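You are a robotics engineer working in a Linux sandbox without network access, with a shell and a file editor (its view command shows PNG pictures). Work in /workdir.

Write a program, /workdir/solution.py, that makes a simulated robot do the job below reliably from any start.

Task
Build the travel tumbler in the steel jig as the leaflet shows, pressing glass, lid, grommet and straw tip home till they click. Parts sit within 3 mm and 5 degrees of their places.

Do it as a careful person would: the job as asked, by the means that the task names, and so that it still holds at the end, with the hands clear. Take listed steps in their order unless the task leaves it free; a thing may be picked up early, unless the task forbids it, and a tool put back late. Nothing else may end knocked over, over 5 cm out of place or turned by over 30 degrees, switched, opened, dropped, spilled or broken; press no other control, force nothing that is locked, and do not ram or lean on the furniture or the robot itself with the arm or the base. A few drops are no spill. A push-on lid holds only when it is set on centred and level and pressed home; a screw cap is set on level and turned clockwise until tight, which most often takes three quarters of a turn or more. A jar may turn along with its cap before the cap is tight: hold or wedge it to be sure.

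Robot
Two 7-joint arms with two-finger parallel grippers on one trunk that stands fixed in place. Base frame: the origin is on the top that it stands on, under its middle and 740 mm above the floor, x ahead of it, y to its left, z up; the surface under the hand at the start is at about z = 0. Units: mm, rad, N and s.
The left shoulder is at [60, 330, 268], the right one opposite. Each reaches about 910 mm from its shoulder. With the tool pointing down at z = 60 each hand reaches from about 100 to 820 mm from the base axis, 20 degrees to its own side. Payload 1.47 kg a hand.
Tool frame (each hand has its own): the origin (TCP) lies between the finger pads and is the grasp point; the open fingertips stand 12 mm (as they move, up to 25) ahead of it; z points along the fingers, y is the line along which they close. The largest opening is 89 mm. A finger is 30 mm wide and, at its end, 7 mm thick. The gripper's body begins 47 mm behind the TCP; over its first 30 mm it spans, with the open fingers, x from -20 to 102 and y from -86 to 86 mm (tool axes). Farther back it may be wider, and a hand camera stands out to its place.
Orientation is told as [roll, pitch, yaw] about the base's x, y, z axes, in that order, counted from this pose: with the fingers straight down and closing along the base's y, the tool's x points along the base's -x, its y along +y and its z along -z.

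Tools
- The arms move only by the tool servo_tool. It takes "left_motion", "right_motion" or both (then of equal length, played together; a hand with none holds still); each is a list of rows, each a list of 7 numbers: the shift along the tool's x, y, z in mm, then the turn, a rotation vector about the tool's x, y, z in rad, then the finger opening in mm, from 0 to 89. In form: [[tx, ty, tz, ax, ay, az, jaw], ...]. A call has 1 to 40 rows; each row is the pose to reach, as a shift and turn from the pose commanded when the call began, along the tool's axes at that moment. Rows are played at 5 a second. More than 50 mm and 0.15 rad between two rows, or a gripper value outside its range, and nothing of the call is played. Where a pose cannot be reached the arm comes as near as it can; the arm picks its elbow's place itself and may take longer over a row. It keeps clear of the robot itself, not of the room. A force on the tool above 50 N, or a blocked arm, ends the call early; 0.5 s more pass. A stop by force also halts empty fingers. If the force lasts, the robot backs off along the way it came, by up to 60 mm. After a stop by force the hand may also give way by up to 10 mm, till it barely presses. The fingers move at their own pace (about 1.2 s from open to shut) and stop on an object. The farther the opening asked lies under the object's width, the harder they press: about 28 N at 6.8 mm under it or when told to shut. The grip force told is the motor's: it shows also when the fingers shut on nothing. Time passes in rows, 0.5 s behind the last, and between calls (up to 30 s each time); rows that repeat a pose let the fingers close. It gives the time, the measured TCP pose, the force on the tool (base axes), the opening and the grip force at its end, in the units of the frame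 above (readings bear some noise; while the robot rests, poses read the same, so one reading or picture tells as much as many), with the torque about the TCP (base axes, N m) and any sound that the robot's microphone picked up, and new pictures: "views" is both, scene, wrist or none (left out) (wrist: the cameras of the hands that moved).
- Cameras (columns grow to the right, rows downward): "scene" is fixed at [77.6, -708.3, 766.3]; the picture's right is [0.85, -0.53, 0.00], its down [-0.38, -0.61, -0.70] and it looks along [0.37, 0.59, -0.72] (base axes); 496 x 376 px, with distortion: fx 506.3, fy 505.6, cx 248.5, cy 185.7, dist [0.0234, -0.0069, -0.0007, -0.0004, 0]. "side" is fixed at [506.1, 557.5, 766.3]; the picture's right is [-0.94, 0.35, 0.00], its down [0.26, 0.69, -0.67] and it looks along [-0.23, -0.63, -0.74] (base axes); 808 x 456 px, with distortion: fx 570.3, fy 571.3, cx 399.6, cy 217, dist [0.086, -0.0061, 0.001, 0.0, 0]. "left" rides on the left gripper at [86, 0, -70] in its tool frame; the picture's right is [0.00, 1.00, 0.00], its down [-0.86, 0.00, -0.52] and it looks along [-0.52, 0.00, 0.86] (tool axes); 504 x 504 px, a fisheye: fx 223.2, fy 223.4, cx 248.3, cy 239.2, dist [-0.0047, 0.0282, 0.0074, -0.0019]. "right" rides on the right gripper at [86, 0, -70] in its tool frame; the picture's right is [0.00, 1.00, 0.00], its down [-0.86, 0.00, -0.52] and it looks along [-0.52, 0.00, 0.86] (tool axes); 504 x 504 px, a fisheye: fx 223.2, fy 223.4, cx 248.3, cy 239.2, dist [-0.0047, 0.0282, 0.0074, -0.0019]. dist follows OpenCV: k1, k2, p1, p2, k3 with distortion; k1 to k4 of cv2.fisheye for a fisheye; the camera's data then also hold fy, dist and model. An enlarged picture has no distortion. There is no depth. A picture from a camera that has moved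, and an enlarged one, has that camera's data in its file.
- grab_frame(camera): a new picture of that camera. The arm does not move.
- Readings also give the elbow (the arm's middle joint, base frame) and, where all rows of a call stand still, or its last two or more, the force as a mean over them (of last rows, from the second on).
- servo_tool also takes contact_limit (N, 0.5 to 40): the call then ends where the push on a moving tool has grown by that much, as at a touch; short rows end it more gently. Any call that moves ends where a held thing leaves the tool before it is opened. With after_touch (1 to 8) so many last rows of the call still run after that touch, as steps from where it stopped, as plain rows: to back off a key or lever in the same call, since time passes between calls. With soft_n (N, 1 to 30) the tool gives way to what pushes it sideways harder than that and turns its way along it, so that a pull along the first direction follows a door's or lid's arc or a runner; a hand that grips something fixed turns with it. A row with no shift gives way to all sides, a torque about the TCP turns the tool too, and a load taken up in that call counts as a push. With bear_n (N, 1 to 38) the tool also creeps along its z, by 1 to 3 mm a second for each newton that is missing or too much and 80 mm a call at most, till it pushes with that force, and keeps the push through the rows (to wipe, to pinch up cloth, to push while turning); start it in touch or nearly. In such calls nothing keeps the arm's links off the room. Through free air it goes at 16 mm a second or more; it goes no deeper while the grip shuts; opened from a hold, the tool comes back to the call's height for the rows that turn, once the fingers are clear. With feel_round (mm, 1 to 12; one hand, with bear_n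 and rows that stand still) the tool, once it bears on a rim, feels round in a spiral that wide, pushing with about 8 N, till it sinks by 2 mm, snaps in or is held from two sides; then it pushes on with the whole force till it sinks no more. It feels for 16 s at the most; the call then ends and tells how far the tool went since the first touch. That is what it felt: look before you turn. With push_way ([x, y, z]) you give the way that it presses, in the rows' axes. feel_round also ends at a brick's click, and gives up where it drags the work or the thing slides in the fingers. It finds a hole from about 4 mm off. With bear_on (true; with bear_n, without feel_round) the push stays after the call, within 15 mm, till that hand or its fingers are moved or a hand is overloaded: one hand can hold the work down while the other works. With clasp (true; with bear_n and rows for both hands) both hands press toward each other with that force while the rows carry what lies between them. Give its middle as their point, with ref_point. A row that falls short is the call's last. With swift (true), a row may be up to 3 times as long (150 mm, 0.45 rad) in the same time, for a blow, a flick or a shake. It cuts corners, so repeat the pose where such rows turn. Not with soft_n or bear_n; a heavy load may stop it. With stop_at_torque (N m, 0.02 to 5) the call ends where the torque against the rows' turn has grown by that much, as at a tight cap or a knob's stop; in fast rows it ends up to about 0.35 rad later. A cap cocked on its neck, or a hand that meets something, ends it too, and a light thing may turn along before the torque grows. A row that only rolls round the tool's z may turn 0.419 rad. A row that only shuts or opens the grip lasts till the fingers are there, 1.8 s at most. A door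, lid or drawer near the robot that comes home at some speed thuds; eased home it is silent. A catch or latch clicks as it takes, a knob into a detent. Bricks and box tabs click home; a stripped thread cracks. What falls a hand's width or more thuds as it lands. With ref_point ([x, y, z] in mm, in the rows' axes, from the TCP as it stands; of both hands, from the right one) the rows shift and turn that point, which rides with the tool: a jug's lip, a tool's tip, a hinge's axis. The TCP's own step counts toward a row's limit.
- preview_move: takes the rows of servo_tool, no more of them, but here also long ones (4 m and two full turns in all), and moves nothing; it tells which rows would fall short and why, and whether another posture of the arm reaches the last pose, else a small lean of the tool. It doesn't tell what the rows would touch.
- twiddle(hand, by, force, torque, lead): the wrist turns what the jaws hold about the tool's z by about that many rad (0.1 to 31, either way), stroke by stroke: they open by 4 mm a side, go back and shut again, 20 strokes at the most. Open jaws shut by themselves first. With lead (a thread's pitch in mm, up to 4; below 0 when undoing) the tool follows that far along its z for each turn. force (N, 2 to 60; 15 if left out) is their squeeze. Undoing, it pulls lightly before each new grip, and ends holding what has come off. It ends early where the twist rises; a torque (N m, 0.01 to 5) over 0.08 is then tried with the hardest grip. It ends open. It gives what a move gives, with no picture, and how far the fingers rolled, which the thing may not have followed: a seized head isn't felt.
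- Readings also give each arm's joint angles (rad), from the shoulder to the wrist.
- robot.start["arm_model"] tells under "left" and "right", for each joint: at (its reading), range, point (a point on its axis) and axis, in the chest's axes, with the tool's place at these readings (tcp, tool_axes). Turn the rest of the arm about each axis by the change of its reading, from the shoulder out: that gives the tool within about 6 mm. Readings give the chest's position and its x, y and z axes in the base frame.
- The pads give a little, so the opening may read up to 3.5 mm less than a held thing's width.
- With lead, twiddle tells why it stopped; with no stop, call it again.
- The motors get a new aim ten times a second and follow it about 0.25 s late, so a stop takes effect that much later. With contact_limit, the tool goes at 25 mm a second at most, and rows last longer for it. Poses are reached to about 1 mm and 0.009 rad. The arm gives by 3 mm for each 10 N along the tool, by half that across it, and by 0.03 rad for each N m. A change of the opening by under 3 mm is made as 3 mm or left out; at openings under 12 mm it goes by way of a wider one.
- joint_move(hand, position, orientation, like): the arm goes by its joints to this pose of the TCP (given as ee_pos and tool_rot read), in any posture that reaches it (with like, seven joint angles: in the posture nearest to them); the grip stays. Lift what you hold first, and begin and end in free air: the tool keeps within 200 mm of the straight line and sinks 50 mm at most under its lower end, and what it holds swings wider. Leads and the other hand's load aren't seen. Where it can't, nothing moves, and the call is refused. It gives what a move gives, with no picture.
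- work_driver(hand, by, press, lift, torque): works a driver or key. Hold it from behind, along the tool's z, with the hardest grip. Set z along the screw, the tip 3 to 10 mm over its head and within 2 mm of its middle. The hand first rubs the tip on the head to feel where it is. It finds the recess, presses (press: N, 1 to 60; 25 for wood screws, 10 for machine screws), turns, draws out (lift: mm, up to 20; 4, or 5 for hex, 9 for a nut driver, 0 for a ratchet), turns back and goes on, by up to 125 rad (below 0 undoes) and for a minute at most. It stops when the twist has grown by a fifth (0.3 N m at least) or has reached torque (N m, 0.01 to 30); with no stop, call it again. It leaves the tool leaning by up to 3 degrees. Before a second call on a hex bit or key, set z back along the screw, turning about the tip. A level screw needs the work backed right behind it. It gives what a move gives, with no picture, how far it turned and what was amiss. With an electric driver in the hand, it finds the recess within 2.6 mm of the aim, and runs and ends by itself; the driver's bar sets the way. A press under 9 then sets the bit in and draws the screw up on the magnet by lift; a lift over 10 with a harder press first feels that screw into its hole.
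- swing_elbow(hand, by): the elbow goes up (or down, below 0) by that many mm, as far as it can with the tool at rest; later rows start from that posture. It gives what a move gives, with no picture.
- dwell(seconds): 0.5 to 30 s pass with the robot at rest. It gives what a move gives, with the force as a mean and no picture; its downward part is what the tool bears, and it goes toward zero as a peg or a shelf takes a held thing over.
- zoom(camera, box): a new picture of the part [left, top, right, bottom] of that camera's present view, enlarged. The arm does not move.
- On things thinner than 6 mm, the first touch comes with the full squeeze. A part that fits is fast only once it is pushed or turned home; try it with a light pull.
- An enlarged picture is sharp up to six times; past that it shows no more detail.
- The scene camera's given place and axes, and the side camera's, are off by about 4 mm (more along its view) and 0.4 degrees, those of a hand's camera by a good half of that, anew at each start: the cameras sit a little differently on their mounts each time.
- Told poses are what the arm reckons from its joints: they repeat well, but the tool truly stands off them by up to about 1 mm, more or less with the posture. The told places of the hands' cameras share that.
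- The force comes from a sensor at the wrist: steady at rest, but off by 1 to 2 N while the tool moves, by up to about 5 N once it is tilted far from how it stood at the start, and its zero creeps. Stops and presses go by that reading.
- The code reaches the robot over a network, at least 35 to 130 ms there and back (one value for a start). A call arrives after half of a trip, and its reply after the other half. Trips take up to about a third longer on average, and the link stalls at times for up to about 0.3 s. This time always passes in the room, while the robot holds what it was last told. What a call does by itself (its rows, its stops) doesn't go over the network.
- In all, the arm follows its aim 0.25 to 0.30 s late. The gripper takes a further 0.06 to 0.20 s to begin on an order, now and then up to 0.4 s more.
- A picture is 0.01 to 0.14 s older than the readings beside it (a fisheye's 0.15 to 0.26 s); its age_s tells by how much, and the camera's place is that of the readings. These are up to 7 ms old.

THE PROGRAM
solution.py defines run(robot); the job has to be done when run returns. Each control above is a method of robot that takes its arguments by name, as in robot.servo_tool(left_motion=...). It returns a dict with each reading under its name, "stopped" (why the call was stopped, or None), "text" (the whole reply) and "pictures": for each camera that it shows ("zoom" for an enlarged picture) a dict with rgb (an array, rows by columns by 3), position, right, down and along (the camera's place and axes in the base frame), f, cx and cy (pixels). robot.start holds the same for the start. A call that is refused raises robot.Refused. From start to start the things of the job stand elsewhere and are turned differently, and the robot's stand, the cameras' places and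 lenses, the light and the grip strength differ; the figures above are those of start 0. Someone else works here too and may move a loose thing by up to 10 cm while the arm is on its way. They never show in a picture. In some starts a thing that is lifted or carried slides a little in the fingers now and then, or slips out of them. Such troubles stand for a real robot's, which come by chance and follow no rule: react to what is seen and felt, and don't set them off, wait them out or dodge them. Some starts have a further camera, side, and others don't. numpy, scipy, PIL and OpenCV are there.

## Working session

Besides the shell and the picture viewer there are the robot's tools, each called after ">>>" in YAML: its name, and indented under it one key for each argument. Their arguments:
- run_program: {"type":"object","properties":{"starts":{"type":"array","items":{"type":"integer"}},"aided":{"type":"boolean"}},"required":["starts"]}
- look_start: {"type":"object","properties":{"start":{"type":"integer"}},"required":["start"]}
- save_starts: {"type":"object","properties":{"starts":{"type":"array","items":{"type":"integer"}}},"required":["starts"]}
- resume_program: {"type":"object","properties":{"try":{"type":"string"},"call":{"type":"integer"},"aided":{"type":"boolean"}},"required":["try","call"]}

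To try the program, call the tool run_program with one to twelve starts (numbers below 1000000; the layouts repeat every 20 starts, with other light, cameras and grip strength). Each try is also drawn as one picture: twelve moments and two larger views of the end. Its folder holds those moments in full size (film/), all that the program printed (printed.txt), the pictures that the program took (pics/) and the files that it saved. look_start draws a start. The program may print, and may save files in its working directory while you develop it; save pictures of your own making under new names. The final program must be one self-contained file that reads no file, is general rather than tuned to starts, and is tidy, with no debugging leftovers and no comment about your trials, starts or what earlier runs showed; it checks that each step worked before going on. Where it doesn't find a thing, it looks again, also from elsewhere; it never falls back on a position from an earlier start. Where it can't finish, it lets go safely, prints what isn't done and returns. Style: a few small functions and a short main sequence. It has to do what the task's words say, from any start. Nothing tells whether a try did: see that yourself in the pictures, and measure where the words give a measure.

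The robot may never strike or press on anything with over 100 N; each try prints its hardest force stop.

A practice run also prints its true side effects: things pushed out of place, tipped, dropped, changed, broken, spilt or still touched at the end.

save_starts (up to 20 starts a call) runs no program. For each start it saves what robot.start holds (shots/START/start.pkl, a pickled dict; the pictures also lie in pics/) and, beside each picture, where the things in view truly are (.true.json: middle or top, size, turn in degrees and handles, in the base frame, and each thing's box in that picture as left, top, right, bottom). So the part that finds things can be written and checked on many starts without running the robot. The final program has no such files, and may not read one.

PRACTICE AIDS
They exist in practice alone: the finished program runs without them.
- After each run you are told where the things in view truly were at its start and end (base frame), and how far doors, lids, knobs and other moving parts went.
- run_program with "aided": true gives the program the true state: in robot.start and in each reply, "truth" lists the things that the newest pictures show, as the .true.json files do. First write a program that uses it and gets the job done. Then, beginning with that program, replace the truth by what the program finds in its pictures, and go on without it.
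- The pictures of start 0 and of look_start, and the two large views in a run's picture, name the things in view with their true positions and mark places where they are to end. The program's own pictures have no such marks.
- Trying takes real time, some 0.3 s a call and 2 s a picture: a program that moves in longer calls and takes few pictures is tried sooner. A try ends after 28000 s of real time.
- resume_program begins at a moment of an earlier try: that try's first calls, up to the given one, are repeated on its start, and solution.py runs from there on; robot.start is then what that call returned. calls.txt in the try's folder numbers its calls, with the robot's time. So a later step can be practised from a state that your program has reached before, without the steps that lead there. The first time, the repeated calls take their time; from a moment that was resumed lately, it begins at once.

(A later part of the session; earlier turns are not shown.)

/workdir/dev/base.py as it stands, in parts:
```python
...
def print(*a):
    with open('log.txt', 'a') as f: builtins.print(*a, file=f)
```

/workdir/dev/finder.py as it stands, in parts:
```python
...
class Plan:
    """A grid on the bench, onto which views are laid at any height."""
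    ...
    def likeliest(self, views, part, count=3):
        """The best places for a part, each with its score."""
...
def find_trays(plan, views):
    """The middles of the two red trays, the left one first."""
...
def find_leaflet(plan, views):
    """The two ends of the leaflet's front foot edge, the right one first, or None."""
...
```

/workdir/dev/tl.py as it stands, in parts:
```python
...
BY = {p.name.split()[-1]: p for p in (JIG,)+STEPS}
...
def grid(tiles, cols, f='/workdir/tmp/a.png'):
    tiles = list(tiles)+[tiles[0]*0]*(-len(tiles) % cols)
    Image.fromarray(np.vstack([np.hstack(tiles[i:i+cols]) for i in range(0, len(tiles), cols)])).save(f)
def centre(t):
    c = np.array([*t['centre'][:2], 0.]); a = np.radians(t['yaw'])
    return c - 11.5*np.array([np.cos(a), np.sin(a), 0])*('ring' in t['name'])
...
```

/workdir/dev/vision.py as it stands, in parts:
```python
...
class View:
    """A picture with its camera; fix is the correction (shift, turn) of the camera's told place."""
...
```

>>> run_program:
  starts: [21,23,24,29,10,14,17,18]
  aided: true

```text
start 21: the program ran to its end; ended at 27 s after 20 calls; force stops 0; side effects: none; picture: runs/014_start21/film.png
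truly, at the start (base frame, mm): steel jig middle [200.0, 73.0, 11.0], turned 96.0 degrees; silicone boot middle [232.0, 242.0, 19.0], turned 91.0 degrees; cork band middle [342.0, 244.0, 26.0], turned 91.0 degrees; carry ring middle [230.0, 335.0, 11.0], turned 151.0 degrees; long steel straw middle [349.0, -251.0, 103.0], turned 91.0 degrees; slim tumbler glass middle [340.0, 338.0, 70.0], turned 91.0 degrees; tumbler lid middle [348.0, -159.0, 19.0], turned 91.0 degrees; straw grommet middle [238.0, -160.0, 15.0], turned 91.0 degrees; straw tip middle [239.0, -252.0, 21.0], turned 91.0 degrees; tumbler leaflet middle [563.0, 52.0, 133.0], turned -91.0 degrees; red lid tray middle [294.0, -207.0, 15.0], turned -89.0 degrees; red body tray middle [286.0, 290.0, 7.0], turned -89.0 degrees; tea towel middle [440.0, -499.0, 23.0], its own corners [[573.0, -412.0, 22.0], [556.0, -496.0, 1.0], [343.0, -536.0, 1.0], [464.0, -472.0, 45.0]], 24% lying open
truly, at the end (base frame, mm): steel jig middle [200.0, 73.0, 11.0], turned 96.0 degrees; silicone boot middle [232.0, 242.0, 19.0], turned 91.0 degrees; cork band middle [342.0, 244.0, 26.0], turned 91.0 degrees; carry ring middle [230.0, 335.0, 11.0], turned 151.0 degrees; long steel straw middle [349.0, -251.0, 103.0], turned 91.0 degrees; slim tumbler glass middle [340.0, 338.0, 70.0], turned 91.0 degrees; tumbler lid middle [348.0, -159.0, 19.0], turned 91.0 degrees; straw grommet middle [238.0, -160.0, 15.0], turned 91.0 degrees; straw tip middle [239.0, -252.0, 21.0], turned 91.0 degrees; tea towel middle [440.0, -499.0, 23.0], its own corners [[573.0, -412.0, 22.0], [556.0, -496.0, 1.0], [343.0, -536.0, 1.0], [464.0, -472.0, 45.0]], 24% lying open; red body tray middle [286.0, 290.0, 7.0], turned -89.0 degrees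; red lid tray middle [294.0, -207.0, 15.0], turned -89.0 degrees

start 23: the program ran to its end; ended at 27 s after 20 calls; force stops 0; side effects: none; picture: runs/014_start23/film.png
truly, at the start (base frame, mm): steel jig middle [226.0, 146.0, 11.0], turned 136.0 degrees; silicone boot middle [232.0, 347.0, 19.0], turned 93.0 degrees; cork band middle [342.0, 352.0, 26.0], turned 93.0 degrees; carry ring middle [228.0, 439.0, 11.0], turned 153.0 degrees; long steel straw middle [357.0, -187.0, 103.0], turned 91.0 degrees; slim tumbler glass middle [338.0, 446.0, 70.0], turned 93.0 degrees; tumbler lid middle [356.0, -95.0, 19.0], turned 91.0 degrees; straw grommet middle [246.0, -96.0, 15.0], turned 91.0 degrees; straw tip middle [247.0, -188.0, 21.0], turned 91.0 degrees; red lid tray middle [301.0, -143.0, 15.0], turned -89.0 degrees; tumbler leaflet middle [548.0, 171.0, 133.0], turned -95.0 degrees; tea towel middle [440.0, -399.0, 23.0], its own corners [[573.0, -312.0, 22.0], [556.0, -396.0, 1.0], [343.0, -436.0, 1.0], [463.0, -372.0, 45.0]], 24% lying open; red body tray middle [285.0, 396.0, 7.0], turned -87.0 degrees
truly, at the end (base frame, mm): steel jig middle [226.0, 146.0, 11.0], turned 136.0 degrees; silicone boot middle [232.0, 347.0, 19.0], turned 93.0 degrees; cork band middle [342.0, 352.0, 26.0], turned 93.0 degrees; carry ring middle [228.0, 439.0, 11.0], turned 153.0 degrees; long steel straw middle [357.0, -187.0, 103.0], turned 91.0 degrees; slim tumbler glass middle [338.0, 446.0, 70.0], turned 93.0 degrees; tumbler lid middle [356.0, -95.0, 19.0], turned 91.0 degrees; straw grommet middle [246.0, -96.0, 15.0], turned 91.0 degrees; straw tip middle [247.0, -188.0, 21.0], turned 91.0 degrees; tea towel middle [440.0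, -399.0, 23.0], its own corners [[573.0, -312.0, 22.0], [556.0, -396.0, 1.0], [343.0, -436.0, 1.0], [463.0, -372.0, 45.0]], 24% lying open; red body tray middle [285.0, 396.0, 7.0], turned -87.0 degrees; tumbler leaflet middle [548.0, 171.0, 133.0], turned -95.0 degrees

start 24: the program ran to its end; ended at 32 s after 21 calls; force stops 0; side effects: none; picture: runs/014_start24/film.png
truly, at the start (base frame, mm): steel jig middle [286.0, -123.0, 11.0], turned -170.0 degrees; silicone boot middle [288.0, 133.0, 19.0], turned 84.0 degrees; cork band middle [397.0, 122.0, 26.0], turned 84.0 degrees; carry ring middle [297.0, 226.0, 11.0], turned 144.0 degrees; long steel straw middle [406.0, -378.0, 103.0], turned 91.0 degrees; slim tumbler glass middle [407.0, 215.0, 70.0], turned 84.0 degrees; tumbler lid middle [405.0, -286.0, 19.0], turned 91.0 degrees; straw grommet middle [295.0, -287.0, 15.0], turned 91.0 degrees; straw tip middle [296.0, -379.0, 21.0], turned 91.0 degrees; tea towel middle [490.0, -599.0, 23.0], its own corners [[623.0, -512.0, 22.0], [606.0, -596.0, 1.0], [393.0, -636.0, 1.0], [514.0, -572.0, 45.0]], 24% lying open; red lid tray middle [351.0, -334.0, 15.0], turned -89.0 degrees; tumbler leaflet middle [605.0, -32.0, 133.0], turned -88.0 degrees; red body tray middle [347.0, 174.0, 7.0], turned -96.0 degrees
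truly, at the end (base frame, mm): steel jig middle [286.0, -123.0, 11.0], turned -170.0 degrees; silicone boot middle [288.0, 133.0, 19.0], turned 84.0 degrees; cork band middle [397.0, 122.0, 26.0], turned 84.0 degrees; carry ring middle [297.0, 226.0, 11.0], turned 144.0 degrees; long steel straw middle [406.0, -378.0, 103.0], turned 91.0 degrees; slim tumbler glass middle [407.0, 215.0, 70.0], turned 84.0 degrees; tumbler lid middle [405.0, -286.0, 19.0], turned 91.0 degrees; straw grommet middle [295.0, -287.0, 15.0], turned 91.0 degrees; straw tip middle [296.0, -379.0, 21.0], turned 91.0 degrees; red lid tray middle [351.0, -334.0, 15.0], turned -89.0 degrees; tea towel middle [490.0, -599.0, 23.0], its own corners [[623.0, -512.0, 22.0], [606.0, -596.0, 1.0], [393.0, -636.0, 1.0], [514.0, -572.0, 45.0]], 24% lying open; red body tray middle [347.0, 174.0, 7.0], turned -96.0 degrees

start 29: the program ran to its end; ended at 31 s after 21 calls; force stops 0; side effects: none; picture: runs/014_start29/film.png
truly, at the start (base frame, mm): steel jig middle [295.0, -93.0, 11.0], turned 87.0 degrees; silicone boot middle [247.0, 142.0, 19.0], turned 89.0 degrees; cork band middle [357.0, 139.0, 26.0], turned 89.0 degrees; carry ring middle [250.0, 235.0, 11.0], turned 149.0 degrees; long steel straw middle [357.0, -375.0, 103.0], turned 96.0 degrees; slim tumbler glass middle [360.0, 233.0, 70.0], turned 89.0 degrees; tumbler lid middle [348.0, -284.0, 19.0], turned 96.0 degrees; straw grommet middle [238.0, -295.0, 15.0], turned 96.0 degrees; straw tip middle [247.0, -386.0, 21.0], turned 96.0 degrees; tea towel middle [440.0, -599.0, 23.0], its own corners [[573.0, -512.0, 22.0], [556.0, -596.0, 1.0], [343.0, -636.0, 1.0], [464.0, -572.0, 45.0]],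 24% lying open; red lid tray middle [298.0, -336.0, 15.0], turned -84.0 degrees; tumbler leaflet middle [545.0, -111.0, 133.0], turned -88.0 degrees; red body tray middle [304.0, 187.0, 7.0], turned -91.0 degrees
truly, at the end (base frame, mm): steel jig middle [295.0, -93.0, 11.0], turned 87.0 degrees; silicone boot middle [247.0, 142.0, 19.0], turned 89.0 degrees; cork band middle [357.0, 139.0, 26.0], turned 89.0 degrees; carry ring middle [250.0, 235.0, 11.0], turned 149.0 degrees; long steel straw middle [357.0, -375.0, 103.0], turned 96.0 degrees; slim tumbler glass middle [360.0, 233.0, 70.0], turned 89.0 degrees; tumbler lid middle [348.0, -284.0, 19.0], turned 96.0 degrees; straw grommet middle [238.0, -295.0, 15.0], turned 96.0 degrees; straw tip middle [247.0, -386.0, 21.0], turned 96.0 degrees; tea towel middle [440.0, -599.0, 23.0], its own corners [[573.0, -512.0, 22.0], [556.0, -596.0, 1.0], [343.0, -636.0, 1.0], [464.0, -572.0, 45.0]], 24% lying open; red lid tray middle [298.0, -336.0, 15.0], turned -84.0 degrees; red body tray middle [304.0, 187.0, 7.0], turned -91.0 degrees

start 10: the program ran to its end; ended at 27 s after 20 calls; force stops 0; side effects: none; picture: runs/014_start10/film.png
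truly, at the start (base frame, mm): steel jig middle [287.0, 7.0, 11.0], turned 91.0 degrees; silicone boot middle [289.0, 215.0, 19.0], turned 94.0 degrees; cork band middle [399.0, 222.0, 26.0], turned 94.0 degrees; carry ring middle [284.0, 308.0, 11.0], turned 154.0 degrees; long steel straw middle [406.0, -267.0, 103.0], turned 90.0 degrees; slim tumbler glass middle [393.0, 316.0, 70.0], turned 94.0 degrees; tumbler lid middle [405.0, -175.0, 19.0], turned 90.0 degrees; straw grommet middle [295.0, -175.0, 15.0], turned 90.0 degrees; straw tip middle [296.0, -267.0, 21.0], turned 90.0 degrees; tumbler leaflet middle [600.0, 106.0, 133.0], turned -95.0 degrees; red lid tray middle [350.0, -222.0, 15.0], turned -90.0 degrees; red body tray middle [341.0, 265.0, 7.0], turned -86.0 degrees; tea towel middle [490.0, -499.0, 23.0], its own corners [[623.0, -412.0, 22.0], [606.0, -496.0, 1.0], [393.0, -536.0, 1.0], [514.0, -472.0, 45.0]], 24% lying open
truly, at the end (base frame, mm): steel jig middle [287.0, 7.0, 11.0], turned 91.0 degrees; silicone boot middle [289.0, 215.0, 19.0], turned 94.0 degrees; cork band middle [399.0, 222.0, 26.0], turned 94.0 degrees; carry ring middle [284.0, 308.0, 11.0], turned 154.0 degrees; long steel straw middle [406.0, -267.0, 103.0], turned 90.0 degrees; slim tumbler glass middle [393.0, 316.0, 70.0], turned 94.0 degrees; tumbler lid middle [405.0, -175.0, 19.0], turned 90.0 degrees; straw grommet middle [295.0, -175.0, 15.0], turned 90.0 degrees; straw tip middle [296.0, -267.0, 21.0], turned 90.0 degrees; tea towel middle [490.0, -499.0, 23.0], its own corners [[623.0, -412.0, 22.0], [606.0, -496.0, 1.0], [393.0, -536.0, 1.0], [514.0, -472.0, 45.0]], 24% lying open; red body tray middle [341.0, 265.0, 7.0], turned -86.0 degrees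; red lid tray middle [350.0, -222.0, 15.0], turned -90.0 degrees

start 14: the program ran to its end; ended at 26 s after 20 calls; force stops 0; side effects: none; picture: runs/014_start14/film.png
truly, at the start (base frame, mm): steel jig middle [260.0, 106.0, 11.0], turned -5.0 degrees; silicone boot middle [276.0, 355.0, 19.0], turned 80.0 degrees; cork band middle [384.0, 336.0, 26.0], turned 80.0 degrees; carry ring middle [291.0, 447.0, 11.0], turned 140.0 degrees; long steel straw middle [405.0, -141.0, 103.0], turned 98.0 degrees; slim tumbler glass middle [400.0, 429.0, 70.0], turned 80.0 degrees; tumbler lid middle [392.0, -50.0, 19.0], turned 98.0 degrees; straw grommet middle [284.0, -66.0, 15.0], turned 98.0 degrees; straw tip middle [296.0, -157.0, 21.0], turned 98.0 degrees; red lid tray middle [345.0, -105.0, 15.0], turned -82.0 degrees; tumbler leaflet middle [612.0, 124.0, 133.0], turned -88.0 degrees; red body tray middle [338.0, 392.0, 7.0], turned -100.0 degrees; tea towel middle [490.0, -399.0, 23.0], its own corners [[623.0, -312.0, 22.0], [606.0, -396.0, 1.0], [393.0, -436.0, 1.0], [513.0, -372.0, 45.0]], 24% lying open
truly, at the end (base frame, mm): steel jig middle [260.0, 106.0, 11.0], turned -5.0 degrees; silicone boot middle [276.0, 355.0, 19.0], turned 80.0 degrees; cork band middle [384.0, 336.0, 26.0], turned 80.0 degrees; carry ring middle [291.0, 447.0, 11.0], turned 140.0 degrees; long steel straw middle [405.0, -141.0, 103.0], turned 98.0 degrees; slim tumbler glass middle [400.0, 429.0, 70.0], turned 80.0 degrees; tumbler lid middle [392.0, -50.0, 19.0], turned 98.0 degrees; straw grommet middle [284.0, -66.0, 15.0], turned 98.0 degrees; straw tip middle [296.0, -157.0, 21.0], turned 98.0 degrees; red body tray middle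 [338.0, 392.0, 7.0], turned -100.0 degrees; tea towel middle [490.0, -399.0, 23.0], its own corners [[623.0, -312.0, 22.0], [606.0, -396.0, 1.0], [393.0, -436.0, 1.0], [513.0, -372.0, 45.0]], 24% lying open

start 17: the program ran to its end; ended at 32 s after 21 calls; force stops 0; side effects: none; picture: runs/014_start17/film.png
truly, at the start (base frame, mm): steel jig middle [398.0, -98.0, 11.0], turned 67.0 degrees; silicone boot middle [274.0, 171.0, 19.0], turned 78.0 degrees; cork band middle [382.0, 149.0, 26.0], turned 78.0 degrees; carry ring middle [293.0, 262.0, 11.0], turned 138.0 degrees; long steel straw middle [399.0, -373.0, 103.0], turned 86.0 degrees; slim tumbler glass middle [401.0, 241.0, 70.0], turned 78.0 degrees; tumbler lid middle [407.0, -281.0, 19.0], turned 86.0 degrees; straw grommet middle [297.0, -273.0, 15.0], turned 86.0 degrees; straw tip middle [290.0, -364.0, 21.0], turned 86.0 degrees; tumbler leaflet middle [600.0, -102.0, 133.0], turned -95.0 degrees; red lid tray middle [348.0, -324.0, 15.0], turned -94.0 degrees; tea towel middle [490.0, -599.0, 23.0], its own corners [[623.0, -512.0, 22.0], [606.0, -596.0, 1.0], [393.0, -636.0, 1.0], [513.0, -572.0, 45.0]], 24% lying open; red body tray middle [338.0, 206.0, 7.0], turned -102.0 degrees
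truly, at the end (base frame, mm): steel jig middle [398.0, -98.0, 11.0], turned 67.0 degrees; silicone boot middle [274.0, 171.0, 19.0], turned 78.0 degrees; cork band middle [382.0, 149.0, 26.0], turned 78.0 degrees; carry ring middle [293.0, 262.0, 11.0], turned 138.0 degrees; long steel straw middle [399.0, -373.0, 103.0], turned 86.0 degrees; slim tumbler glass middle [401.0, 241.0, 70.0], turned 78.0 degrees; tumbler lid middle [407.0, -281.0, 19.0], turned 86.0 degrees; straw grommet middle [297.0, -273.0, 15.0], turned 86.0 degrees; straw tip middle [290.0, -364.0, 21.0], turned 86.0 degrees; tea towel middle [490.0, -599.0, 23.0], its own corners [[623.0, -512.0, 22.0], [606.0, -596.0, 1.0], [393.0, -636.0, 1.0], [513.0, -572.0, 45.0]], 24% lying open; red lid tray middle [348.0, -324.0, 15.0], turned -94.0 degrees; red body tray middle [338.0, 206.0, 7.0], turned -102.0 degrees

start 18: the program ran to its end; ended at 26 s after 20 calls; force stops 0; side effects: none; picture: runs/014_start18/film.png
truly, at the start (base frame, mm): steel jig middle [263.0, 37.0, 11.0], turned 78.0 degrees; silicone boot middle [227.0, 267.0, 19.0], turned 82.0 degrees; cork band middle [336.0, 251.0, 26.0], turned 82.0 degrees; carry ring middle [240.0, 359.0, 11.0], turned 142.0 degrees; long steel straw middle [345.0, -232.0, 103.0], turned 86.0 degrees; slim tumbler glass middle [349.0, 344.0, 70.0], turned 82.0 degrees; tumbler lid middle [351.0, -141.0, 19.0], turned 86.0 degrees; straw grommet middle [241.0, -134.0, 15.0], turned 86.0 degrees; straw tip middle [235.0, -225.0, 21.0], turned 86.0 degrees; tumbler leaflet middle [563.0, 107.0, 133.0], turned -91.0 degrees; red lid tray middle [293.0, -184.0, 15.0], turned -94.0 degrees; tea towel middle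 [440.0, -449.0, 23.0], its own corners [[573.0, -362.0, 22.0], [556.0, -446.0, 1.0], [343.0, -486.0, 1.0], [463.0, -422.0, 45.0]], 24% lying open; red body tray middle [288.0, 305.0, 7.0], turned -98.0 degrees
truly, at the end (base frame, mm): steel jig middle [263.0, 37.0, 11.0], turned 78.0 degrees; silicone boot middle [227.0, 267.0, 19.0], turned 82.0 degrees; cork band middle [336.0, 251.0, 26.0], turned 82.0 degrees; carry ring middle [240.0, 359.0, 11.0], turned 142.0 degrees; long steel straw middle [345.0, -232.0, 103.0], turned 86.0 degrees; slim tumbler glass middle [349.0, 344.0, 70.0], turned 82.0 degrees; tumbler lid middle [351.0, -141.0, 19.0], turned 86.0 degrees; straw grommet middle [241.0, -134.0, 15.0], turned 86.0 degrees; straw tip middle [235.0, -225.0, 21.0], turned 86.0 degrees; tea towel middle [440.0, -449.0, 23.0], its own corners [[573.0, -362.0, 22.0], [556.0, -446.0, 1.0], [343.0, -486.0, 1.0], [463.0, -422.0, 45.0]], 24% lying open; red body tray middle [288.0, 305.0, 7.0], turned -98.0 degrees; red lid tray middle [293.0, -184.0, 15.0], turned -94.0 degrees
```

```bash
cd /workdir; cat >> dev/tl.py <<'E'
def mkview(d):
    v = View.__new__(View); v.__dict__.update(d); return v
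def load(f):
    D = pickle.load(open(f, 'rb'))
    return [mkview(d) for d in D['wide']], [mkview(d) for d in D['close']], {k.split()[-1]: t for k, t in D['truth'].items()}
E
cat > dev/t_find.py <<'E'
from tl import *
tiles=[]
for f in sorted(glob.glob('/workdir/runs/014_start*/look.pkl')):
    wide, close, T = load(f); out = []; t0 = time.time()
    plan = Plan(np.array([400., 0, 0]), 260, 600, 2.0); trays = find_trays(plan, wide); lf = find_leaflet(plan, wide)
    L=T['leaflet']; a=np.radians(L['yaw']+90); n=np.array([np.cos(a),np.sin(a),0]); w=np.array([-n[1],n[0],0]); c=np.array([*L['centre'][:2],0])
    for k, p in BY.items():
        i = 0 if k in ('boot', 'glass', 'band', 'ring') else 1
        cs = plan.likeliest(wide, p) if k == 'jig' else Plan(trays[i], 140, 140, 1.0).likeliest(close[2*i:2*i+2], p)
        d = [np.linalg.norm(x-centre(T[k])) if k in T else -1 for x, _ in cs]
        i = int(np.argmin(d)); other = max(s for j, (_, s) in enumerate(cs) if j != i)
        out.append('%s%s %.0f %.2f/%.2f' % (k[:4], '' if i == 0 and d[0] < 10 else '!!', d[i], cs[i][1], other))
    print(f.split('/')[3][9:], ' | '.join(out), '%.1fs' % (time.time()-t0), ((lf-c)@n).round(), ((lf-c)@w).round())
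    tiles += [cv2.resize((255*np.clip(v.rgb/255,0,1)**.7).astype(np.uint8),(390,390),interpolation=cv2.INTER_AREA) for v in close]
grid(tiles[:12],4)
E
python dev/t_find.py
```

```text
10 jig 3 0.92/0.42 | boot 3 0.90/0.43 | glas 2 1.14/0.36 | band 2 1.05/0.42 | ring 3 1.01/0.39 | lid 3 1.00/0.24 | grom 3 1.13/0.33 | stra 4 0.71/0.40 | tip 4 0.88/0.00 2.1s [-94. -83.] [-213.  214.]
14 jig 4 1.02/0.43 | boot 4 0.92/0.43 | glas 5 1.27/0.36 | band 5 1.07/0.41 | ring 4 1.01/0.39 | lid 0 0.97/0.23 | grom 2 1.11/0.21 | stra 1 0.68/0.44 | tip 1 0.89/0.02 2.2s [-87. -86.] [-209.  221.]
17 jig 2 0.99/0.43 | boot 3 0.91/0.42 | glas 1 1.09/0.38 | band 1 1.06/0.42 | ring 3 1.01/0.38 | lid 3 0.96/0.21 | grom 3 1.12/0.22 | stra 2 0.67/0.37 | tip 2 0.88/0.00 2.1s [-87. -91.] [-216.  211.]
18 jig 3 0.94/0.46 | boot 5 0.97/0.43 | glas 4 1.05/0.37 | band 5 1.08/0.42 | ring 6 1.00/0.39 | lid 2 1.02/0.25 | grom 3 1.13/0.26 | stra 1 0.73/0.42 | tip 1 0.86/0.02 2.2s [-93. -91.] [-211.  221.]
21 jig 1 1.00/0.46 | boot 0 0.96/0.44 | glas 1 1.15/0.36 | band 2 1.07/0.42 | ring 1 1.03/0.42 | lid 1 1.05/0.26 | grom 1 1.14/0.27 | stra 1 0.73/0.44 | tip 2 0.85/0.01 2.0s [-93. -85.] [-210.  215.]
23 jig 4 1.08/0.47 | boot 3 0.93/0.45 | glas 3 1.12/0.37 | band 4 1.06/0.42 | ring 3 1.03/0.46 | lid 2 1.01/0.25 | grom 2 1.13/0.23 | stra 1 0.75/0.40 | tip 3 0.88/0.02 2.0s [-94. -88.] [-208.  220.]
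24 jig 5 1.00/0.44 | boot 2 0.88/0.40 | glas 3 1.15/0.36 | band 2 1.03/0.37 | ring 1 0.99/0.36 | lid 1 1.05/0.26 | grom 0 1.15/0.25 | stra 2 0.78/0.44 | tip 1 0.88/0.01 2.1s [-88. -92.] [-211.  213.]
29 jig 1 0.96/0.43 | boot 2 1.00/0.43 | glas 2 1.22/0.36 | band 1 1.08/0.42 | ring 1 1.02/0.37 | lid 3 1.04/0.24 | grom 3 1.13/0.23 | stra 2 0.70/0.48 | tip 3 0.89/0.02 2.0s [-88. -86.] [-212.  212.]
```

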